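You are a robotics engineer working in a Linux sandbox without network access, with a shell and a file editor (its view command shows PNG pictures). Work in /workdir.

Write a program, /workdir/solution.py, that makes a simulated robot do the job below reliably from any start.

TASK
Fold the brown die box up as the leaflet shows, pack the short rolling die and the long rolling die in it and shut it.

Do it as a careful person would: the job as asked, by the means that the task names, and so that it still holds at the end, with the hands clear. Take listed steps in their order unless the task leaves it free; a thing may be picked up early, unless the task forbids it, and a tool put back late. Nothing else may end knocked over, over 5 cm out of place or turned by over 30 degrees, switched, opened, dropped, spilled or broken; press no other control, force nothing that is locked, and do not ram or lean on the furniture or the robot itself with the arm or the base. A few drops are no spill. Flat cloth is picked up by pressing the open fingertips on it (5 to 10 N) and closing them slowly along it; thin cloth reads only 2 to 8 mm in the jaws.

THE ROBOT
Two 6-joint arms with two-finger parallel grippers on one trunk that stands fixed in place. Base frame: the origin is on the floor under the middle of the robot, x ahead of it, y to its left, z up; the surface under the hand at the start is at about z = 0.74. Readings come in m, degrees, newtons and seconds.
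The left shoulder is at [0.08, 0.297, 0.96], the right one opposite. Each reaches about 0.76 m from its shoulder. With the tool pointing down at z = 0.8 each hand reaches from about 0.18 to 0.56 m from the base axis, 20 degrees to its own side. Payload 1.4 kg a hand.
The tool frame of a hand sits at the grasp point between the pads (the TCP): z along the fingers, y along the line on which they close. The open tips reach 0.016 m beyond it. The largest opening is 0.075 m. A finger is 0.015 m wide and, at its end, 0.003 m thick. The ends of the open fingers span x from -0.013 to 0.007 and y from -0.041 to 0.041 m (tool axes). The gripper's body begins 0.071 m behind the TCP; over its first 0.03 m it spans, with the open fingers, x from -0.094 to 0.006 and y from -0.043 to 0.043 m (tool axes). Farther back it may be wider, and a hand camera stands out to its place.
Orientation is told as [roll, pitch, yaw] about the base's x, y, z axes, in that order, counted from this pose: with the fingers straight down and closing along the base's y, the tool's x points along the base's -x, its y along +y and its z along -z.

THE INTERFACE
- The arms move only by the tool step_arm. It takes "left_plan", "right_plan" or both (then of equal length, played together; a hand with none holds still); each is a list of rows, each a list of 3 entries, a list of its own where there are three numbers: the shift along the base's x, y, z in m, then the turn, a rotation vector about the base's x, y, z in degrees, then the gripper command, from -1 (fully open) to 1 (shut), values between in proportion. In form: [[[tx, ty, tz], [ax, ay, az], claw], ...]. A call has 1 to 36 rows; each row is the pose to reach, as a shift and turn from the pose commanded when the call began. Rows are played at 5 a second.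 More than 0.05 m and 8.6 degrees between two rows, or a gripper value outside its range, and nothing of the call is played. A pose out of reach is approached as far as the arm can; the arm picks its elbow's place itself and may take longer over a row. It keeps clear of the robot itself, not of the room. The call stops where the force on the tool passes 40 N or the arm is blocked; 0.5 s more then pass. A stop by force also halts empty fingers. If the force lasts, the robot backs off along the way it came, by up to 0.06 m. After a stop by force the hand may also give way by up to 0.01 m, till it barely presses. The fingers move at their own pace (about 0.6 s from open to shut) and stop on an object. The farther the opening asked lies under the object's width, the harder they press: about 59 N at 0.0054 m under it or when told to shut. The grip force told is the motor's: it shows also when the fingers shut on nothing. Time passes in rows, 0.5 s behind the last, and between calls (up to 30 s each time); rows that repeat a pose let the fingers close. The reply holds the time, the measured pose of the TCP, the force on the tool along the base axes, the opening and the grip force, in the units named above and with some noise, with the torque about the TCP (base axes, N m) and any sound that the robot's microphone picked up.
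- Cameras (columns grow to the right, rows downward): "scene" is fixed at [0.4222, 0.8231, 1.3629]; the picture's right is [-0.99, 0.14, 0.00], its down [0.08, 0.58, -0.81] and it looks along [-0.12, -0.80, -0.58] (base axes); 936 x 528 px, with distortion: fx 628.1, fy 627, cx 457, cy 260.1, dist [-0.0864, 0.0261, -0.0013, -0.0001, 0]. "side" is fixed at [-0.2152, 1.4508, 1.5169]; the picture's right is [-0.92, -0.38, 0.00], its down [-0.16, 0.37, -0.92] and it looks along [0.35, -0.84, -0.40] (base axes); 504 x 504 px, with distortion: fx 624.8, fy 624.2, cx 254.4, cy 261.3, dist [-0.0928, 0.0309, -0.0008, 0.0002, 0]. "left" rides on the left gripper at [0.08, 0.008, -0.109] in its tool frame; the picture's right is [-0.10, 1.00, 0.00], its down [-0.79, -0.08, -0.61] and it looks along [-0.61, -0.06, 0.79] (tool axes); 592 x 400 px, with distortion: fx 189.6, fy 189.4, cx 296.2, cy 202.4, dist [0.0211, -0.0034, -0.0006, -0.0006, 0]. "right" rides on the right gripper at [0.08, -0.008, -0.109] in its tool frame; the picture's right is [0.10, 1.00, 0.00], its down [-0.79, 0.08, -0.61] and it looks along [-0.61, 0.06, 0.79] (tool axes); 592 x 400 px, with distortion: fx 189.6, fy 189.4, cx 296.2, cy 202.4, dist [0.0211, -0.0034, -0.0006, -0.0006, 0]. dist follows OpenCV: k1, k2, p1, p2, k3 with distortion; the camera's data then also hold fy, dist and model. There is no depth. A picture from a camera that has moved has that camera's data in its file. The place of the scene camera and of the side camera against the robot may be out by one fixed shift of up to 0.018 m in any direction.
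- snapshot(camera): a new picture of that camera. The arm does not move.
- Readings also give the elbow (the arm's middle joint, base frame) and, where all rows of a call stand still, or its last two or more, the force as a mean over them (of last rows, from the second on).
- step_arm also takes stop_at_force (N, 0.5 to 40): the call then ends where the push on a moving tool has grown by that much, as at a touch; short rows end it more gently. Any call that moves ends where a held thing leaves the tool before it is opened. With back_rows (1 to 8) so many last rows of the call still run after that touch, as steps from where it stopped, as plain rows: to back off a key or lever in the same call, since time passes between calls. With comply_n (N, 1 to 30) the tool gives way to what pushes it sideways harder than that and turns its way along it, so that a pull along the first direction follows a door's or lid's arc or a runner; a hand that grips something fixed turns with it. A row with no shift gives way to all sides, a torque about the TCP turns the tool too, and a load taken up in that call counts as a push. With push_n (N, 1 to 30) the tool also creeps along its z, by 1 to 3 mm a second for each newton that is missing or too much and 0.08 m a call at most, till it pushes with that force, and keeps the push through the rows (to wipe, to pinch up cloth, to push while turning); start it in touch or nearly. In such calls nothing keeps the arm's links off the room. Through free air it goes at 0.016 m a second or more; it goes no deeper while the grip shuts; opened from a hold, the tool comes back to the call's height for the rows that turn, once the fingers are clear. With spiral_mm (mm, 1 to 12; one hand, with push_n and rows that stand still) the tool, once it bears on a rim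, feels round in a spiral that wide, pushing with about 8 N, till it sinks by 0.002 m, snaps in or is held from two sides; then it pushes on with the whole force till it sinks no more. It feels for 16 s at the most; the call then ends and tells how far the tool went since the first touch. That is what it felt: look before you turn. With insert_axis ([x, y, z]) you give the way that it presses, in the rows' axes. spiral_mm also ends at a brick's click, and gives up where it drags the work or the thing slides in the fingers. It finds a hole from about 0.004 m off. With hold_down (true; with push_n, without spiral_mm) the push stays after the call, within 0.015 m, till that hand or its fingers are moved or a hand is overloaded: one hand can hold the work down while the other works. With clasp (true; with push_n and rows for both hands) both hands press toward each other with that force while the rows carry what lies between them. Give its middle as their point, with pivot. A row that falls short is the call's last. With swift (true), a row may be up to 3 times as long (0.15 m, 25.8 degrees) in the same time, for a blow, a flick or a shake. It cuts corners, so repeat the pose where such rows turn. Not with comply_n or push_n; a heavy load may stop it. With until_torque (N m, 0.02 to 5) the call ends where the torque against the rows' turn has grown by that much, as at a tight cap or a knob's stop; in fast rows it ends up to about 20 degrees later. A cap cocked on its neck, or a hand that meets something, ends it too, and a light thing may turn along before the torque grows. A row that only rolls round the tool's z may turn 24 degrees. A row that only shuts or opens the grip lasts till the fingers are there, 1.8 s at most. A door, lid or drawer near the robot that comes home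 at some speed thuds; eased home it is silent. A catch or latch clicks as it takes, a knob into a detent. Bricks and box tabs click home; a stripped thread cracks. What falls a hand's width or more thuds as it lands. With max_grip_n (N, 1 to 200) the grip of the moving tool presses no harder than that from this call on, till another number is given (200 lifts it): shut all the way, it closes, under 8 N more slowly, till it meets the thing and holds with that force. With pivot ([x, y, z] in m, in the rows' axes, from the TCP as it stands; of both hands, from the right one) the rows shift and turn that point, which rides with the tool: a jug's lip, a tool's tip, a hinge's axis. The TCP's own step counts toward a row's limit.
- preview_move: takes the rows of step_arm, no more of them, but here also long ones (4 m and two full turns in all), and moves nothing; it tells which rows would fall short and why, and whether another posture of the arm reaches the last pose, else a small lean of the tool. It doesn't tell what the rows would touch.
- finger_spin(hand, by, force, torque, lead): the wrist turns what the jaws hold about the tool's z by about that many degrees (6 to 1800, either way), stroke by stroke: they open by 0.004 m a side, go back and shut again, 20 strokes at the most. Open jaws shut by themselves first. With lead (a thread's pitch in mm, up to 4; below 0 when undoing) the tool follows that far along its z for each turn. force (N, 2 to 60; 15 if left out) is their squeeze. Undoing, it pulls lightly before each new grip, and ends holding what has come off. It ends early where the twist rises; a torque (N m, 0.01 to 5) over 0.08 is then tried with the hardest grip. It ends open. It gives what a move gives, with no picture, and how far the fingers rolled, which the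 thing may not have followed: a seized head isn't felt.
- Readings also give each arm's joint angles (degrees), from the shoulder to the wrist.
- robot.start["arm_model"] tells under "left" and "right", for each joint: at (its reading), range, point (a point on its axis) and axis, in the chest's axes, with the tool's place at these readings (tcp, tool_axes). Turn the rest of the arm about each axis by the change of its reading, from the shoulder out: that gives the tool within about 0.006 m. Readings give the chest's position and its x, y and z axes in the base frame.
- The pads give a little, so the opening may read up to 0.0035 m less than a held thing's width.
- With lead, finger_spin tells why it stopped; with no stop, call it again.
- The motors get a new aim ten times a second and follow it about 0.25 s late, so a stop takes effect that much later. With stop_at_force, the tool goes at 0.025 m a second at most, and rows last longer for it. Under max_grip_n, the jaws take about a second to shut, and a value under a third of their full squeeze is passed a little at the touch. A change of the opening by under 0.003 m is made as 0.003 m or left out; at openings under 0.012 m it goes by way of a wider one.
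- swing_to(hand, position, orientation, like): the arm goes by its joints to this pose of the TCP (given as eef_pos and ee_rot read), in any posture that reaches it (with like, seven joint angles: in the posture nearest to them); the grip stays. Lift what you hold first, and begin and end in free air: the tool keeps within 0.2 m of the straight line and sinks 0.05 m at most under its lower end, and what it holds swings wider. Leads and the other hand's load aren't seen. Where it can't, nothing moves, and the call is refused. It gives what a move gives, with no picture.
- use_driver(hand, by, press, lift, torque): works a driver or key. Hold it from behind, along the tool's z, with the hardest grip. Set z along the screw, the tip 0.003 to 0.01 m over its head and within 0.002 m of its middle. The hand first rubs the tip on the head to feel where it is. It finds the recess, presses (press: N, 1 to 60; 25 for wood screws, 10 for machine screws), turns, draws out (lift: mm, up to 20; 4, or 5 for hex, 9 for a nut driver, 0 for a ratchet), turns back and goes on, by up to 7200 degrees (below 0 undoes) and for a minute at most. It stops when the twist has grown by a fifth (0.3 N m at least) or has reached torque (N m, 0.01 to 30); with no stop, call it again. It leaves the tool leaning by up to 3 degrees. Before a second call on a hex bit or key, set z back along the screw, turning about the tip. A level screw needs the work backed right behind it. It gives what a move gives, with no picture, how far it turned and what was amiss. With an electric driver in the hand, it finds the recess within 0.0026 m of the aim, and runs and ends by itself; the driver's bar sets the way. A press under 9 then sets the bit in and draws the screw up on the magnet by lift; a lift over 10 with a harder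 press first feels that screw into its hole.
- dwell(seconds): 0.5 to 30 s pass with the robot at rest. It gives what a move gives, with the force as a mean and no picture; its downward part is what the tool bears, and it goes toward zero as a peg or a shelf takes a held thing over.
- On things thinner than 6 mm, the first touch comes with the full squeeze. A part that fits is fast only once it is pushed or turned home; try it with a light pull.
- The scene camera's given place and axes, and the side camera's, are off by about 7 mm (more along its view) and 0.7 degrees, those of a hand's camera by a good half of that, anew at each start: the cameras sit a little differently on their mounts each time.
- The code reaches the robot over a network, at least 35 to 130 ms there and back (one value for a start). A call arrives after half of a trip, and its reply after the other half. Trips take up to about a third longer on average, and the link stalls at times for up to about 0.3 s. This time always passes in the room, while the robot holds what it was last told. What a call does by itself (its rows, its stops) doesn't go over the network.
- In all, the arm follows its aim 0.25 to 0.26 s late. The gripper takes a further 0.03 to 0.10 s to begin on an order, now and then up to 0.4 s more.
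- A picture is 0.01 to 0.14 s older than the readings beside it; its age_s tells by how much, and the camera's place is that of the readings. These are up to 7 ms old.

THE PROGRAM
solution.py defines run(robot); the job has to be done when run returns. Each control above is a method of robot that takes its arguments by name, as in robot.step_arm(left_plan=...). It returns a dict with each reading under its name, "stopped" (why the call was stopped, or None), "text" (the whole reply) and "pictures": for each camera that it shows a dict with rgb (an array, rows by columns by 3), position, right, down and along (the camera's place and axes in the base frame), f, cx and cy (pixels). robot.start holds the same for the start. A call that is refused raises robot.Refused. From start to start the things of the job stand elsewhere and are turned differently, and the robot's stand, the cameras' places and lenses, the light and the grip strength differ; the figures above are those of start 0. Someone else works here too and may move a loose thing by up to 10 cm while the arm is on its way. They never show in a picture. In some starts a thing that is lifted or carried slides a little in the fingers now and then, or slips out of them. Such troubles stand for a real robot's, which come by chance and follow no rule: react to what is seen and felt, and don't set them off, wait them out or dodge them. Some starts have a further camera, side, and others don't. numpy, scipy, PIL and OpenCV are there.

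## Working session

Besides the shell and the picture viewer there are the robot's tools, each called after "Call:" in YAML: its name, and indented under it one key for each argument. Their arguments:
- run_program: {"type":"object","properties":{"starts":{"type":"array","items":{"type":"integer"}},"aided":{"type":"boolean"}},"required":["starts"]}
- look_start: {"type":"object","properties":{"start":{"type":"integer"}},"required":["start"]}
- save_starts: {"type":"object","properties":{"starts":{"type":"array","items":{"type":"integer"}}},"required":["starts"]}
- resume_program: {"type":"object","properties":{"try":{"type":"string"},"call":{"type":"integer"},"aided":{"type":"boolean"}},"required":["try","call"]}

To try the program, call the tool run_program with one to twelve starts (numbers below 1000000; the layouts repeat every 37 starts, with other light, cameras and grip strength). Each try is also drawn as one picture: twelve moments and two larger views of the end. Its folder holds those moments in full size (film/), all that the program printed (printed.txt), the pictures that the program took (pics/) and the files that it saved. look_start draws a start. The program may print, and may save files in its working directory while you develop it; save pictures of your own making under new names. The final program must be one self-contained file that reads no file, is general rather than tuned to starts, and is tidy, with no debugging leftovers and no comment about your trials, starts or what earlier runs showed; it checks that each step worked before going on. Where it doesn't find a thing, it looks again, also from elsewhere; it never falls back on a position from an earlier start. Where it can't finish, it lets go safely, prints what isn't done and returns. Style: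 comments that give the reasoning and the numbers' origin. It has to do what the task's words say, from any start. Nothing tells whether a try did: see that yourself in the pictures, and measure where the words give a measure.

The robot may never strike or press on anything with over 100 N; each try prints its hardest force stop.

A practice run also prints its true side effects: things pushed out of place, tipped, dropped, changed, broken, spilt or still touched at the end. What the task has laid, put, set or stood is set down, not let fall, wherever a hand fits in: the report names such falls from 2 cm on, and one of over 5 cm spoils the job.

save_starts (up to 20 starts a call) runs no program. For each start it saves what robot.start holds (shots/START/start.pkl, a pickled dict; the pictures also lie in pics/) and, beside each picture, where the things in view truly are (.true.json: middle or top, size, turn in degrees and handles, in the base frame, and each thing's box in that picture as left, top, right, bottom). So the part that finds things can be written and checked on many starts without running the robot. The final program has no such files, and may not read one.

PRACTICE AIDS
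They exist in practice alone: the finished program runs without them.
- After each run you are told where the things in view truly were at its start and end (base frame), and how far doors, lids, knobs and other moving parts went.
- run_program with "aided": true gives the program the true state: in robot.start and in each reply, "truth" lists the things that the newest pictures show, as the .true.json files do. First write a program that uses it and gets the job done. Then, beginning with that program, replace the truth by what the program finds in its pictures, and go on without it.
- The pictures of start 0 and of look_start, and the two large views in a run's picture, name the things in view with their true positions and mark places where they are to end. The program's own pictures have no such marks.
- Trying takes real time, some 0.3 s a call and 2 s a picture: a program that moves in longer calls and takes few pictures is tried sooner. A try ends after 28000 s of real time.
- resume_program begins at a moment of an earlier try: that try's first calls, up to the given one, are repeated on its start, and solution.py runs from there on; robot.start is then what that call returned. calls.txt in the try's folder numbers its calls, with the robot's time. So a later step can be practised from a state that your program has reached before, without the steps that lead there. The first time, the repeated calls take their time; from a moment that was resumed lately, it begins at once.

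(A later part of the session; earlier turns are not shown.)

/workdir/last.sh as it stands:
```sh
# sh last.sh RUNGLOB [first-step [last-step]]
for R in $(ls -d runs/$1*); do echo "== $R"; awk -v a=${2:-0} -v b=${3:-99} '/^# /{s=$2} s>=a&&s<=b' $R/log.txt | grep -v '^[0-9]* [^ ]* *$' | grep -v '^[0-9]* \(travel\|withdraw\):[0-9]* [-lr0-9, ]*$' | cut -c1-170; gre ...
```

```bash
cd /workdir && python3 sm.py 054 | cut -c1-230; sh last.sh 054_start1/ 19 20 | head -48
```

```text
054_start0 T12/0/F28 T64/0/F28 c@53 lock83 B46/2 W91/91 
   [16] the back wall stands at only 31 degrees.  
   [16] the left hand does not reach [ 357.  278. 1008.]  B47/0/65 
   END [] B=88 Lid=94 Lw=90 Rw=90 Fl=85 @=388,-6,0,89,0 short=367,20,3,0,0 long=401,-23,3,0,0 
054_start1 T8/5/F31 T56/5/F32 c@53 lock83 B44/24 W90/92 B47/19/62 
   [19] the lid does not stay shut.  
   END [] B=88 Lid=94 Lw=89 Rw=90 Fl=86 @=393,0,0,86,0 short=370,26,3,-1,0 long=404,-17,3,-2,0 
054_start10 T16/-1/F31 T60/0/F33 c@52 lock83 B46/0 W90/91 B46/0/65 
   END [] B=88 Lid=93 Lw=89 Rw=90 Fl=87 @=392,-10,0,90,0 short=370,18,3,-1,0 long=404,-26,3,0,0 
054_start12 T16/-1/F30 T61/0/F32 c@53 lock83 B46/1 W90/92 B46/0/65 
   [18] the right hand holds 0.0 mm, not 28.  
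   [18] the die is not seen in the box.  
   [18] the right hand does not reach [420.   9. 881.]  
   [18] the die has got into the box.  
   END [] B=88 Lid=92 Lw=90 Rw=91 Fl=87 @=390,3,0,86,0 short=366,28,3,1,0 long=400,-15,3,-1,0 
054_start13 T15/-1/F29 T60/0/F32 c@53 lock84 B46/-1 W90/91 B46/0/66 
   END [] B=88 Lid=94 Lw=89 Rw=91 Fl=85 @=393,-5,0,89,0 short=371,21,3,-1,0 long=405,-23,3,0,0 
054_start15 T17/-1/F29 T64/-1/F31 c@54 lock82 B43/23 W91/92 B48/19/62 
   END [] B=88 Lid=95 Lw=90 Rw=91 Fl=85 @=390,-2,0,87,0 short=366,23,3,-1,0 long=401,-19,3,-2,0 
054_start24 T14/-1/F30 T64/-1/F30 c@53 lock82 B46/1 W90/92 B47/0/65 
   END [] B=88 Lid=94 Lw=90 Rw=91 Fl=86 @=384,1,0,89,0 short=361,25,3,1,0 long=396,-15,3,0,0 
054_start31 T14/-1/F29 T52/0/F32 
   [9] the tabs have not clicked home.  c@53 lock83 B46/0 W90/91 B47/0/65 
   END [] B=88 Lid=94 Lw=89 Rw=90 Fl=86 @=419,-34,0,98,0 short=389,-13,3,9,0 long=435,-47,3,9,0 
054_start5 T13/1/F28 T56/2/F31 c@53 lock84 B44/24 W91/91 B46/19/63 
   END [] B=88 Lid=93 Lw=90 Rw=90 Fl=87 @=394,2,0,89,0 short=376,29,3,1,0 long=409,-14,3,1,0 
054_start6 
   [1] the left hand holds 0.0 mm, not 28.  T15/0/F28 T63/1/F28 c@53 lock86 B42/0 W91/91 B46/1/66 
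   END [] B=88 Lid=94 Lw=90 Rw=90 Fl=86 @=393,-3,0,88,0 short=368,22,3,-2,0 long=407,-20,3,-3,0 
054_start8 T15/-1/F29 T58/0/F31 c@53 lock81 B44/22 W91/91 B46/20/62 
   [18] the right hand holds 0.0 mm, not 28.  
   END [] B=88 Lid=93 Lw=90 Rw=90 Fl=86 @=388,-10,0,86,0 short=366,16,3,-1,0 long=401,-26,3,-2,0 
054_start9 
   [1] the left hand holds 0.0 mm, not 28.  T12/1/F28 T56/1/F29 c@53 lock81 B46/1 W91/91 B46/0/65 
   END [] B=88 Lid=94 Lw=90 Rw=90 Fl=86 @=392,4,0,86,0 short=371,31,3,-3,0 long=403,-13,3,-4,0 
== runs/054_start1/calls.txt
== runs/054_start1/cams.pkl
== runs/054_start1/film
== runs/054_start1/film.png
== runs/054_start1/log.txt
== runs/054_start1/pics
== runs/054_start1/printed.txt
== runs/054_start1/rec.pkl
== runs/054_start1/solution.pyawk: fatal: cannot open file `runs/054_start1/calls.txt/log.txt' for reading: Not a directory
grep: runs/054_start1/calls.txt/printed.txt: Not a directory
awk: fatal: cannot open file `runs/054_start1/cams.pkl/log.txt' for reading: Not a directory
grep: runs/054_start1/cams.pkl/printed.txt: Not a directory
awk: fatal: cannot open file `runs/054_start1/film/log.txt' for reading: No such file or directory
grep: runs/054_start1/film/printed.txt: No such file or directory
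awk: fatal: cannot open file `runs/054_start1/film.png/log.txt' for reading: Not a directory
grep: runs/054_start1/film.png/printed.txt: Not a directory
awk: fatal: cannot open file `runs/054_start1/log.txt/log.txt' for reading: Not a directory
grep: runs/054_start1/log.txt/printed.txt: Not a directory
awk: fatal: cannot open file `runs/054_start1/pics/log.txt' for reading: No such file or directory
grep: runs/054_start1/pics/printed.txt: No such file or directory
awk: fatal: cannot open file `runs/054_start1/printed.txt/log.txt' for reading: Not a directory
grep: runs/054_start1/printed.txt/printed.txt: Not a directory
awk: fatal: cannot open file `runs/054_start1/rec.pkl/log.txt' for reading: Not a directory
grep: runs/054_start1/rec.pkl/printed.txt: Not a directory
awk: fatal: cannot open file `runs/054_start1/solution.py/log.txt' for reading: Not a directory
grep: runs/054_start1/solution.py/printed.txt: Not a directory
```

View /workdir/runs/054_start15/film.png

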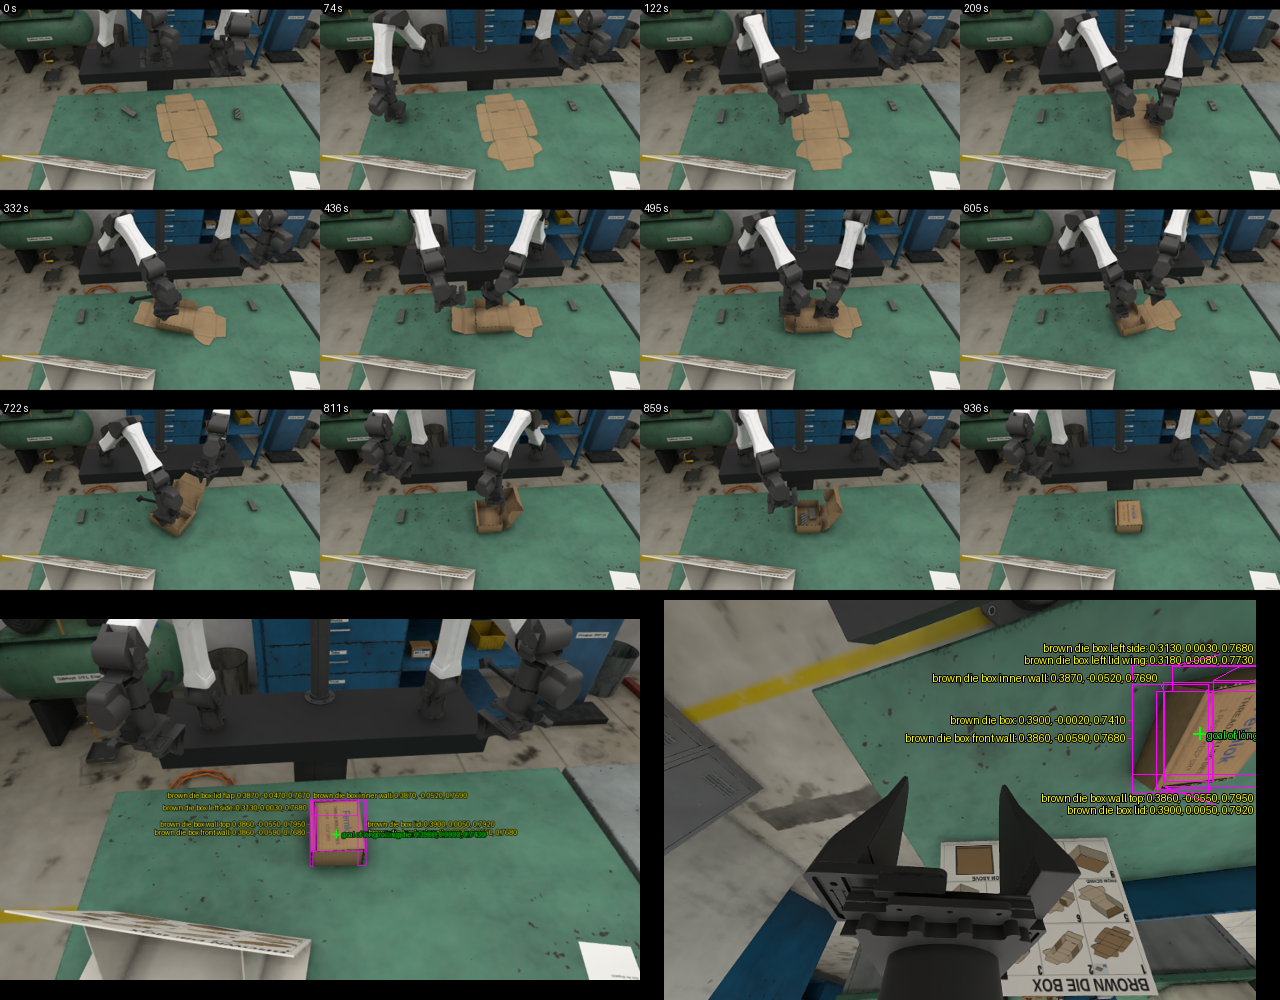

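```bash
cd /workdir && wc -l src/*.py && sed -n '/^# 19/,$p' runs/054_start1/log.txt | cut -c1-220 | head -80
```

```text
   30 src/00_head.py
  396 src/10_base.py
  101 src/20_shapes.py
  236 src/30_sight.py
   77 src/40_eyes.py
  198 src/50_bench.py
  233 src/60_prepare.py
  319 src/70_fold.py
  136 src/80_job.py
  136 src/dev.py
 1862 total
# 19 shut the lid t=826
336 travel:2 
   look 259/4*259/4*253/11*256/17*253/15 x+3
339 travel:2 
340 travel:2 
341 shut:32 
342 shut:33 l-5,-4,0 Lb=88 B=74 Lid=29
343 shut:34 l-5,-3,-2 Lb=90 B=88 Lid=37
344 shut:35 B=90 Lid=45
345 shut:37 Lid=56
346 shut:37 
347 shut:37 
348 shut:38 
349 shut:40 
350 shut:42 l-3,-5,0 r-1,4,-6 Fl=85 short=365,21,3,-1,0
351 shut:42 l-3,-5,0 r-1,4,-6 
352 shut:42 l-3,-5,0 r-1,4,-7 
353 shut:42 l-3,-5,0 r-1,2,-4 Fl=94
354 shut:42 l-3,-5,0 r-1,2,-4 
355 shut:42 l-3,-5,0 r-1,2,-4 
356 shut:42 l-3,-5,0 Fl=99
357 shut:42 l-3,-5,0 
358 shut:42 l-3,-5,0 
359 shut:42 l-2,-5,0 Fl=107
360 shut:42 l-2,-5,0 
361 shut:42 l-2,-5,0 Fl=110
362 shut:44 l-2,-2,6 
363 shut:44 l-2,-3,7 
364 shut:44 l-2,-3,6 
365 shut:44 l-2,-5,3 Lid=66 Fl=114
366 shut:44 l-2,-5,4 Lid=69
367 shut:44 l-2,-5,3 Lid=71
368 shut:47 B=87 Lid=82 Fl=94
369 shut:50 l-2,-2,-5 Lid=90 Fl=89
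370 shut:50 l-2,-1,-5 
371 shut:50 l-2,-1,-5 
372 shut:50 Lid=92
373 shut:51 Fl=87
374 shut:52 
375 shut:53 
   look 381/2*380/2*380/2*381/2 x+3 Lid-11 r[-1,-1,3]
!! Could not shut the lid: the lid does not stay shut.
379 free:8 
380 rise:1 
381 travel:2 
382 rest:4 
383 free:8 
384 rise:1 
385 travel:2 
386 rest:4 
# 19 shut the lid t=914
387 travel:2 
   look 225/2*191/2*191/2*225/2 Lid+18 r[0,0,2]
390 travel:2 
391 travel:2 l-5,-1,-3 
392 shut:32 l10,37,-9 r0,-22,-10 B=90 Lid=90 Fl=91 @=394,-31,0,83,0 short=373,-3,3,-4,0 long=405,-48,3,-5,0
393 shut:33 l1,23,-24 @=392,-28,0,85,0 short=370,-2,3,-3,0 long=403,-46,3,-4,0
394 shut:34 l-5,-1,-4 r-3,-7,-6 B=87 Lid=83 Fl=94 @=389,-15,0,85,0 short=367,12,3,-2,0 long=400,-32,3,-3,0
395 shut:35 l-6,-2,-7 
396 shut:37 l-4,-3,-2 
397 shut:37 l0,-5,-1 
398 shut:37 l0,-5,-1 
399 shut:38 
400 shut:40 
401 shut:42 l0,-10,3 r1,11,-5 
402 shut:42 l0,-10,3 r1,11,-5 
403 shut:42 l0,-10,3 r1,11,-5 
404 shut:42 l0,-10,3 
405 shut:42 l0,-10,3 
406 shut:42 l0,-10,3 
407 shut:42 l0,-10,3 @=389,-13,0,85,0
408 shut:42 l0,-10,3 @=391,-8,0,86,0 short=368,18,3,-1,0 long=402,-25,3,-2,0
409 shut:42 l0,-10,3 
410 shut:42 l0,-10,3 Rw=90 @=393,0,0,86,0 short=370,26,3,-1,0 long=404,-17,3,-2,0
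411 shut:42 l0,-10,3 
412 shut:42 l0,-10,3 
413 shut:44 l-4,-10,5 
414 shut:44 l-4,-10,4 
415 shut:44 l-4,-9,3 
416 shut:47 l-3,-4,-4 Lid=85
```

```bash
cd /workdir && cat src/80_job.py
```

```text
# --------------------------------------------------------- packing, shutting

class Job(Folding):

    def pack(self, index):
        """Lay a die in the box, along the front wall: the short one at the back, the long one at the front,
        with room for the fingers beside them and for the wings and the flap to come in."""
        die, (u, v) = self.dies[index], ((22, 25), (-19, -12))[index]
        if self.contains(die):
            return
        if self.holder is not None:
            self.carry(BENCH)
            self.release()
        arm, lean = self.pick(die)
        if lean < 0:
            # Over the box the wrist cannot lean that way.
            self.put_aside(die, arm, lean)
            arm, lean = self.pick(die)

        def at(height):
            # The die weighs about 2.5 N.
            return self.bench.aim((-v, u, height), rpy(0, -lean), force=(0, 0, 2.5 * (height > 10)))

        self.approach(lambda: [(arm, at(90))], height=self.overhead() if arm.aim.p[1] > -100 else 90)
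        self.check_grip(arm, Die.WIDTH + 0.5)
        self.move((arm, at(70), at(16)), step=8)
        self.lay(arm, at(CARD + 6))
        laid = die.at(self.box.frame.sub(u, v, 90))
        self.travel((arm, arm.raised(self.bench.aim((30, 0, 100), rpy(), OPEN), 0)), height=75)
        picture = self.eyes.take(arm)
        steel = 1 - picture.spread_out(picture.card, CARD + Die.HEIGHT)[cells(laid.solids()) > 0].mean()
        expect(steel > 0.4, "the die is not seen in the box")
        die.state = laid.state

    def shut(self):
        """The left hand brings the lid down; the right one first backs the box, then tucks the flap in."""
        pusher, helper = self.left, self.right
        self.withdraw(pusher)
        self.approach(lambda: [(helper, self.bench.aim((0, -90, 110), rpy(20), OPEN))], bent=[("back", "lid"), "flap"])
        bench = self.bench

        def hinge(back):
            return vec(0, HALF_U, CARD / 2) + WALL * spoke(1, back)

        def on_lid(back, lid, push=0.0, off=0.0, ahead=0.0):
            """Shut fingertips on the lid's outside, 62 mm from its hinge."""
            angle = back + lid
            return bench.aim(hinge(back) + 62 * spoke(1, angle) + (3.5 + off) * spoke(1, angle - 90),
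                             rpy(-np.interp(angle, [35, 90, 145, 180], [62, 55, 52, 42])),
                             force=push * spoke(1, angle + 90) + ahead * spoke(1, angle))

        def lid_to(lid, most, ahead):
            return pusher, on_lid(89.5, lid, ahead=ahead), bench.R @ spoke(1, 180 + lid), 2, most

        def on_flap(flap, off=0.0, down=0.0):
            """Shut fingertips against the flap's tip, with the lid at 55 degrees."""
            point = hinge(90) + 102.8 * spoke(1, 145) + 44 * spoke(1, 145 + flap) - vec(0, 5 + off, 10)
            return bench.aim(point, rpy(np.interp(flap, [70, 110], [0, 15])), force=(0, 0, -down))

        def backing(off=0.0, push=0.0):
            return bench.aim((0, -HALF_U - 4.5 - off, 44), rpy(35), force=(0, push, 0))

        back, lid, flap = self.angle("back"), self.angle("lid"), self.angle("flap")
        near = on_lid(back, lid, off=12)
        self.travel((helper, backing(15)), height=90)
        self.travel((pusher, near._replace(p=near.p + bench.R @ vec(0, 70, 0))), height=120)
        self.move((pusher, near), (helper, backing()), step=10)
        self.move((pusher, on_lid(back, lid), on_lid(back + 8, lid + 5, 2), on_lid(72, lid + 12, 2.3)), step=6)
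        self.move((pusher, on_lid(82, lid + 15, 2.4), on_lid(88, 35, 2.6, 1)), (helper, backing(0, 1)), step=6)
        self.move((pusher, on_lid(89, 45, 2.6, 1)), step=6)
        # At 55 degrees the wings are inside the sides and the flap's tip is still above the front wall.
        expect(self.strive(lid_to(55, 8, 1))[0] < 5, "a wing catches on the box's side")
        self.wait(3)
        before = on_flap(flap, 15)
        self.move((helper, backing(10), backing()._replace(p=before.p + bench.R @ vec(0, -10, -15)), before, on_flap(flap)), step=10)
        for angle in 75, 90, 102, 112:
            self.strive(lid_to(55, 12, 3), (helper, on_flap(angle, down=np.interp(angle, [75, 100], [2, 0])), bench.R[:, 1], 2, 9))
        for angle in 62, 68, 73:
            short = self.strive(lid_to(angle, 20, 3))[0]
        expect(short < 5, "the flap catches on the front wall")
        loose = up(helper.aim, 0)
        self.move((helper, *[loose._replace(p=loose.p + bench.R @ step) for step in (vec(0, -15, 3), vec(0, -70, 30))]),
                  (pusher, on_lid(90, 74, 4, ahead=1)), step=8)
        for angle in 82, 90:
            self.strive(lid_to(angle, 14, 0))
        self.wait(12)
        self.move((pusher, on_lid(90, 90), on_lid(90, 90, off=90)), step=8)
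        self.wait(8)
        self.note({"back": 89, "lid": 90, "flap": 89})
        self.look(helper, pusher, bent=[("back", "lid"), "flap"])
        expect(self.angle("back") + self.angle("lid") > 172, "the lid does not stay shut")

    def steps(self):
        return [("find the blank and the dies", self.take_stock),
                ("move the short die aside", partial(self.clear_away, 0)),
                ("move the long die aside", partial(self.clear_away, 1)),
                ("lay the blank straight", self.straighten),
                ("fold up the first side", partial(self.fold_side, self.left)),
                ("fold up the second side", partial(self.fold_side, self.right)),
                ("fold in the far front ear", partial(self.fold_ear, self.right, 1)),
                ("fold in the near front ear", partial(self.fold_ear, self.right, -1)),
                ("lift the inner wall", self.prise_front),
                ("raise and lock the front wall", self.raise_front),
                ("fold in the far back ear", partial(self.fold_ear, self.left, 1)),
                ("fold in the near back ear", partial(self.fold_ear, self.left, -1)),
                ("raise the back wall", self.raise_back),
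                ("fold the left wing", partial(self.fold_wing, "left")),
                ("fold the right wing", partial(self.fold_wing, "right")),
                ("fold the flap", self.fold_flap),
                ("stand the lid up", self.raise_back),
                ("pack the short die", partial(self.pack, 0)),
                ("pack the long die", partial(self.pack, 1)),
                ("shut the lid", self.shut),
                ("clear the hands", partial(self.withdraw, *self.arms))]

    def work(self, steps):
        """Each step gets four tries; gives the steps that are left undone."""
        for i, (what, step) in enumerate(steps):
            for _ in range(4):
                try:
                    step()
                    if any(arm.lost for arm in self.arms):
                        self.back_off()
                    break
                except Trouble as trouble:
                    print("Could not %s: %s." % (what, trouble))
                    self.back_off()
            else:
                return [what for what, _ in steps[i:]]
        return []


def run(robot):
    job = Job(robot)
    undone = job.work(job.steps())
    print("Not done: " + ", ".join(undone) + "." if undone else "The box is folded, packed and shut.")
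```

```bash
cd /workdir && cat src/00_head.py src/10_base.py
```

```text
"""Folds the die box from its flat blank, packs both rolling dies and shuts the lid.

Lengths are in mm, angles in degrees, forces in N. The arms are soft and their readings are off, so the flat
blank first serves as a target to calibrate them. From then on each move is an aim for the fingertips together
with the force that they are to exert. A model of the box is laid on new pictures before and after each fold;
a step that has not worked is tried again from what is then seen.
"""
import copy
import itertools
import re
from collections import namedtuple
from functools import partial

import cv2
import numpy as np
from scipy.ndimage import map_coordinates
from scipy.optimize import least_squares
from scipy.spatial.transform import Rotation

TABLE = 740.0
SIDE = {"left": 1, "right": -1}


class Trouble(Exception):
    """A step did not work."""


def expect(condition, otherwise):
    if not condition:
        raise Trouble(otherwise)
# ------------------------------------------------------------------ geometry

def sin(a):
    return np.sin(np.radians(a))


def cos(a):
    return np.cos(np.radians(a))


def heading(v):
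    return np.degrees(np.arctan2(v[1], v[0]))


def wrap(a):
    return (a + 180) % 360 - 180


def vec(*a):
    return np.array(a, float)


def apart(a, b):
    return np.linalg.norm(a.p - b.p)


def angle_between(a, b):
    return np.linalg.norm(rotvec(b.R @ a.R.T))


def turn(rotvec):
    return Rotation.from_rotvec(rotvec, degrees=True).as_matrix()


def rot(axis, a):
    c, s = cos(a), sin(a)
    return np.array({"x": [[1, 0, 0], [0, c, -s], [0, s, c]],
                     "y": [[c, 0, s], [0, 1, 0], [-s, 0, c]],
                     "z": [[c, -s, 0], [s, c, 0], [0, 0, 1]]}[axis])


def rotvec(R):
    return Rotation.from_matrix(R).as_rotvec(degrees=True)


def rpy(roll=0, pitch=0, yaw=0):
    """Tool axes for the robot's roll, pitch and yaw (all zero: fingers down)."""
    return rot("z", yaw) @ rot("y", pitch) @ rot("x", roll) @ np.diag([-1.0, 1, -1])


# An aim for one hand: the point midway between the fingertips, the tool axes,
# the opening, and the force that the fingers are to exert there.
Aim = namedtuple("Aim", "p R gap force")
TIP = vec(-3, 0, 16)    # that point in the tool frame
OPEN = 75.0


class Pose:
    """An origin and axes in the room."""

    def __init__(self, p, R):
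        self.p, self.R = p, R

    def world(self, local):
        return self.p + np.asarray(local, float) @ self.R.T

    def local(self, world):
        return (world - self.p) @ self.R

    def at(self, point, R=np.eye(3)):
        return Pose(self.world(point), self.R @ R)

    def aim(self, point, R, gap=0.0, finger=0, force=(0, 0, 0)):
        """Put the middle (finger 0) or the pad's end of one finger (+1, -1) at a local point."""
        R = self.R @ R
        return Aim(self.world(point) - R[:, 1] * finger * gap / 2, R, gap, self.R @ force)

    def ride(self, aim, other):
        """Where the aim gets to if it is fixed to this pose and the pose moves to the other."""
        return aim._replace(p=other.world(self.local(aim.p)), R=other.R @ self.R.T @ aim.R)


class Frame(Pose):
    """A place and heading on the table; z counts from the table top."""

    def __init__(self, x, y, yaw):
        super().__init__(vec(x, y, TABLE), rot("z", yaw))
        self.yaw = yaw

    def sub(self, u, v, yaw):
        return Frame(*self.world((u, v, 0))[:2], self.yaw + yaw)

    def toward(self, other, steps):
        return [Frame(*(self.p + t * (other.p - self.p))[:2], self.yaw + t * wrap(other.yaw - self.yaw))
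                for t in np.linspace(0, 1, steps)]


ROOM = Frame(0, 0, 0)


def up(aim, height):
    """The aim lifted, and without force."""
    return aim._replace(p=aim.p + vec(0, 0, height), force=np.zeros(3))


def drawn(aim, length):
    """The aim drawn back along the fingers, and without force."""
    return aim._replace(p=aim.p - length * aim.R[:, 2], force=np.zeros(3))


def swung(aim, pivot, rotation):
    R = turn(rotation)
    return aim._replace(p=pivot + R @ (aim.p - pivot), R=R @ aim.R)


def between(a, b, t):
    return Aim(a.p + t * (b.p - a.p), turn(t * rotvec(b.R @ a.R.T)) @ a.R,
               a.gap + t * (b.gap - a.gap), a.force + t * (b.force - a.force))


# ---------------------------------------------------------------------- arms

# Link lengths as robot.start["arm_model"] gives them.
BASE, SHOULDER, UPPER, FORE, WRIST = vec(60, 300, 960), 20, 264, vec(245, 0, 60), 74
HAND = vec(44, 0, 166.3)    # TCP from the wrist centre, tool axes
TRUNK = vec(160, 855)       # x of its front and z of its top, as the pictures show them
LIMITS = np.array([[-150, -88, 16, -88, -88, -118], [150, 118, 175, 88, 88, 118]], float)
# Joint stiffness (N m / rad) and the lag that friction leaves (degrees), from
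# comparing commands with readings.
STIFFNESS = vec(80, 80, 80, 10, 10, 10)
LAG = vec(0.4, 0.95, 0.65, 0.7, 0.6, 0.45)
# What lies behind the motors, from comparing readings with pictures of the blank: play in degrees,
# flex as a share of the motors' own give, and the wrist's sag under the hand's weight.
PLAY, FLEX = 0.09, 0.13


def sag(q):
    return vec(0, 0, 0, 0.75 * sin(q[1] + q[2] + q[3]), 0, 0)


def chain(side, q):
    """Points on the six joint axes, the axes, the TCP and the tool axes."""
    p, A = BASE * [1, side, 1], np.eye(3)
    points, axes = [], []
    links = vec(0, 0, 0), vec(SHOULDER, 0, 0), vec(0, 0, UPPER), FORE, vec(WRIST, 0, 0), vec(0, 0, 0)
    for link, axis, angle in zip(links, "zyyyzx", q - vec(0, 0, 90, 0, 0, 0)):
        p = p + A @ link
        points.append(p)
        axes.append(A[:, "xyz".index(axis)])
        A = A @ rot(axis, angle)
    R = A @ rot("y", 90)
    return np.array(points), np.array(axes), p + R @ HAND, R


def joints(side, tcp, R):
    """Joint angles for a pose, elbow up; beyond the reach the elbow comes out past its limits."""
    x, z = R[:, 0], R[:, 2]
    w = tcp - R @ HAND - BASE * [1, side, 1]
    q1 = heading(w)
    out, across = rot("z", q1)[:, :2].T
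    d = vec(z @ out, z[2])
    q5 = heading((np.hypot(*d), z @ across))
    d /= np.hypot(*d)
    r, h = vec(w @ out - SHOULDER, w[2]) - WRIST * d
    fore = np.linalg.norm(FORE)
    c = np.clip((r * r + h * h - UPPER ** 2 - fore ** 2) / (2 * UPPER * fore), -1, 1)
    bend = np.degrees(np.arccos(c))
    q2 = heading((h, r)) - heading((UPPER + fore * c, fore * sin(bend)))
    q3 = bend + heading(FORE[::2])
    q4 = wrap(90 - heading(d) - q2 - q3)
    x0 = np.cross(across, d[0] * out + vec(0, 0, d[1]))
    return vec(q1, q2, q3, q4, q5, heading((x0 @ x, np.cross(x0, x) @ z)))


class Arm:
    """One arm, with what is known of the gap between its readings and the truth."""

    def __init__(self, name, start):
        self.name, self.side = name, SIDE[name]
        self.zero = np.zeros(6)     # true joint angles less the read ones
        self.shift = np.zeros(3)    # of the whole arm
        self.nudge = np.zeros(3)    # what the last close look added to that shift
        self.read(start)
        self.stay()
        self.command = self.measured()
        self.lost = False           # whether a stop has left the commanded pose in doubt
        self.base = BASE * [1, self.side, 1]
        self.rest = ROOM.aim((280, 370 * self.side, 200), rpy(0, 0, 20 * self.side), OPEN)
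        self.lookout = ROOM.aim((360, 265 * self.side, 240), rpy(-28 * self.side, -5), OPEN)
        # The camera on the hand as it is told, in tool axes; the fingertips' error in its picture; its skew.
        picture = Picture(start["pictures"][name])
        self.mount = (picture.p - self.tcp) @ self.R, self.R.T @ picture.C
        self.tip_errors, self.skew = [], np.zeros(3)

    def measured(self):
        """The pose as it is read; the opening is one that keeps hold of whatever the hand grips."""
        return Aim(self.tcp, self.R, 0 if self.grip > 3 else min(self.gap, OPEN), np.zeros(3))

    def stay(self):
        """Aim at where the hand is, without force."""
        self.drift, self.give = np.zeros(6), np.zeros(6)
        self.q_aim, self.aim = self.q, self.where()._replace(gap=self.measured().gap)

    def read(self, reading):
        self.tcp = 1000 * np.array(reading[self.name + "_eef_pos"])
        self.R = rpy(*reading[self.name + "_ee_rot"])
        self.gap, self.grip = 1000 * reading[self.name + "_finger_gap"], reading[self.name + "_gripper_force"]
        self.q = joints(self.side, self.tcp, self.R)

    def forward(self, q):
        _, _, p, R = chain(self.side, q + self.zero + sag(q))
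        return p + self.shift + self.nudge + R @ TIP, R

    def renew(self):
        """After the calibration has changed, the same joint angles mean another aim."""
        self.aim = Aim(*self.forward(self.q_aim), self.aim.gap, self.aim.force)

    def settled(self, q):
        """Read joint angles, less the play and the flex that the motors do not see."""
        return q - PLAY * self.drift - FLEX * self.give

    def where(self):
        return Aim(*self.forward(self.settled(self.q)), min(self.gap, OPEN), np.zeros(3))

    def camera(self, q):
        p, R = self.forward(q)
        R = R @ turn(self.skew)
        error = np.median(self.tip_errors, axis=0) if self.tip_errors else 0
        return p + R @ (self.mount[0] + error - TIP), R @ self.mount[1]

    def inverse(self, aim, margin=0):
        q = joints(self.side, aim.p - self.shift - self.nudge - aim.R @ TIP, aim.R)
        q = q - self.zero - sag(q)
        return q if (q > LIMITS[0] + margin).all() and (q < LIMITS[1] - margin).all() else None

    def suits(self, aim, margin=6):
        """Whether the aim is in reach with some degrees to spare, and keeps the camera, the wrist's motor
        and the gripper's body 30 mm off the trunk."""
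        q = self.inverse(aim, margin)
        if q is None:
            return False
        points, axes, tcp, R = chain(self.side, q)
        parts = vec(tcp + R @ self.mount[0], points[4] + 68 * axes[4], tcp + R @ vec(-70, 0, -86))
        return (np.linalg.norm(np.maximum(parts[:, ::2] - TRUNK, 0), axis=1) - (22, 32, 45) > 30).all()

    def lead(self, aim):
        """The pose to command: each joint is led by its friction and by the give under the wanted force."""
        q = self.inverse(aim)
        self.drift = np.clip(self.drift + (q - self.q_aim) / 0.12, -1, 1)
        self.q_aim, self.aim = q, aim
        points, axes, _, _ = chain(self.side, q + self.zero)
        self.give = np.degrees(np.cross(axes, aim.p - self.shift - points) @ aim.force / 1000 / STIFFNESS)
        p, R = chain(self.side, q + self.drift * (LAG + PLAY) + (1 + FLEX) * self.give)[2:]
        return Aim(p, R, aim.gap, aim.force)

    def compliance(self, way):
        """How far the tips give this way, in mm for each newton."""
        points, axes, _, _ = chain(self.side, self.q + self.zero)
        levers = np.cross(axes, self.aim.p - self.shift - points) @ way
        return (1 + FLEX) * (levers ** 2 / STIFFNESS).sum() / 1000

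    def path(self, aims, step):
        """Rows along straight lines through the aims, at most `step` mm apart."""
        rows, a = [], self.aim
        for b in aims:
            n = max(apart(a, b) / step, angle_between(a, b) / min(7, step),
                    np.linalg.norm(b.force - a.force) / 2, abs(b.gap - a.gap) / (3 * step), 1)
            n = int(np.ceil(n - 0.01))
            rows += [between(a, b, (i + 1) / n) for i in range(n)]
            a = b
        return rows

    def raised(self, aim, height):
        """The aim lifted to at least this height; where the arm cannot stand so, the tool tips outward or inward."""
        p = vec(*aim.p[:2], max(aim.p[2], TABLE + height))
        across = rot("z", heading(p - self.base))[:, 1]
        for tip in sorted(range(-40, 60, 4), key=abs):
            high = Aim(p, turn(-tip * across) @ aim.R, aim.gap, np.zeros(3))
            if self.suits(high, 4):
                return high
        raise Trouble("the %s hand does not reach %s" % (self.name, p.round()))

    def route(self, goal, height):
        """Rows to the goal: straight up to `height`, across joint by joint, so always in reach, and straight down.
        The arm draws in early and stretches late, lest it sweep what stands on the table out there."""
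        rise, fall = ([self.raised(a, h) for h in np.linspace(a.p[2] - TABLE, height, 5)] for a in (self.aim, goal))
        q0, q1 = self.inverse(rise[-1]), self.inverse(fall[-1])
        n = int(max(apart(rise[-1], fall[-1]) / 35, np.linalg.norm(q1 - q0) / 7)) + 1
        r0, r1 = (np.linalg.norm((aims[-1].p - self.base)[:2]) for aims in (rise, fall))
        early = np.clip((r0 - r1) / 200, -1, 1) * vec(-1, 1, 1, 1, 0, 0)
        across = [self.raised(Aim(*self.forward(q0 + (t + early * t * (1 - t)) * (q1 - q0)), goal.gap, None), height)
                  for t in np.arange(1, n + 1) / n]
        ends = [aims[1:] if aims[0].p[2] < TABLE + height else [] for aims in (rise, fall)]
        return self.path(ends[0] + across + ends[1][-2::-1] + [goal], 40)


class Robot:
    """The two arms behind the robot's calls."""

    def __init__(self, link):
        self.link = link
        self.left, self.right = Arm("left", link.start), Arm("right", link.start)
        self.arms = self.left, self.right
        self.reply, self.heard = link.start, ""

    def other(self, arm):
        return self.left if arm is self.right else self.right

    def call(self, control, **arguments):
        try:
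            self.reply = getattr(self.link, control)(**arguments)
        except self.link.Refused as refusal:
            raise Trouble(refusal) from refusal
        for arm in self.arms:
            arm.read(self.reply)
        self.heard += str(self.reply.get("heard") or "")

    def play(self, rows, **options):
        """Play the rows of one arm or of both; the shorter list rests on its last row."""
        for arm, aims in rows.items():
            for aim in aims:
                expect(arm.inverse(aim) is not None, "the %s hand does not reach %s" % (arm.name, aim.p.round()))
        todo = [[arm.lead(rows[arm][min(i, len(rows[arm]) - 1)]) if arm in rows else arm.command for arm in self.arms]
                for i in range(max(map(len, rows.values())))]
        try:
            while todo:
                # A row may be 50 mm and 8.6 degrees long, and a call 36 rows.
                steps = [[arm.command for arm in self.arms]]
                for row in todo:
                    pairs = list(zip(steps[-1], row))
                    n = 1 + int(max(max(apart(a, b) / 49, angle_between(a, b) / 8.5) for a, b in pairs))
                    steps += [[between(a, b, k / n) for a, b in pairs] for k in range(1, n)] + [row]
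                plans = {arm: poses for arm, poses in zip(self.arms, zip(*steps[1:37]))
                         if arm in rows or apart(poses[-1], arm.command) > 0.01}
                todo = steps[1 + self.send(plans, options):]
        except Trouble:
            for arm in self.arms:
                if arm in rows or arm.lost:
                    arm.stay()
            raise

    def send(self, plans, options):
        """Gives the number of rows that are done."""
        before = [arm.measured() for arm in self.arms]
        self.call("step_arm", **options, **{
            arm.name + "_plan": [[((p - arm.command.p) / 1000).tolist(), rotvec(R @ arm.command.R.T).tolist(),
                                  float(np.clip(1 - 2 * gap / OPEN, -1, 1))] for p, R, gap, _ in poses]
            for arm, poses in plans.items()})
        stop = self.reply["stopped"] or next((key for key in self.reply if "out of reach" in key), None)
        if not stop:
            for arm, poses in plans.items():
                arm.command = poses[-1]
            return len(poses)
        # A stop sets each hand's commanded pose to where the hand was then, which is known only for one at rest.
        for arm, pose in zip(self.arms, before):
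            arm.command, arm.lost = arm.measured() if arm in plans else pose, True
        # Springy card passes for a thing that is held and lost. Where a grip matters, it is checked afterward.
        row = re.search(r"row (\d+).*left the tool", stop)
        expect(row, stop)
        return max(int(row.group(1)) - 1, 1)

    def move(self, *moves, step=25, **options):
        """moves: (arm, aim, aim, ...) for one arm or for both."""
        self.play({arm: arm.path(aims, step) for arm, *aims in moves}, **options)

    def travel(self, *moves, height=90):
        """moves: (arm, goal) for one arm or for both."""
        self.play({arm: arm.route(goal, height) for arm, goal in moves})
        for arm, _ in moves:
            # A quick move may overshoot; the next one is led from where the joints have stuck.
            arm.q_aim = arm.settled(arm.q)

    def regain(self, arm):
        """Rows count from the commanded pose, which a stop leaves unknown; a swing sets it anew."""
        position, orientation = vec(300, 370 * arm.side, TABLE + 220), [0, 0, 20 * arm.side]
        self.call("swing_to", hand=arm.name, position=(position / 1000).tolist(), orientation=orientation,
                  like=list(self.link.start[arm.name + "_joint angles"]))
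        arm.stay()
        arm.command, arm.lost = arm.measured()._replace(p=position, R=rpy(*orientation)), False

    def strive(self, *moves, tries=3):
        """moves: (arm, aim, way, least, most). The arms are soft, so each one's push along its way is raised or
        eased, between least and most newtons, until its tips are at the aim. Gives how far each falls short."""
        pushes = [(arm.aim.force - aim.force) @ way for arm, aim, way, _, _ in moves]
        for _ in range(tries):
            pushes = [np.clip(push, *move[3:]) for push, move in zip(pushes, moves)]
            self.move(*[(arm, aim._replace(force=aim.force + push * way))
                        for push, (arm, aim, way, _, _) in zip(pushes, moves)], step=6)
            short = [(aim.p - arm.where().p) @ way for arm, aim, way, _, _ in moves]
            if max(map(abs, short)) < 1.5:
                break
            pushes = [push + miss / arm.compliance(way) for push, miss, (arm, _, way, _, _) in zip(pushes, short, moves)]
        return short

    def wait(self, seconds):
        self.call("dwell", seconds=seconds)
```

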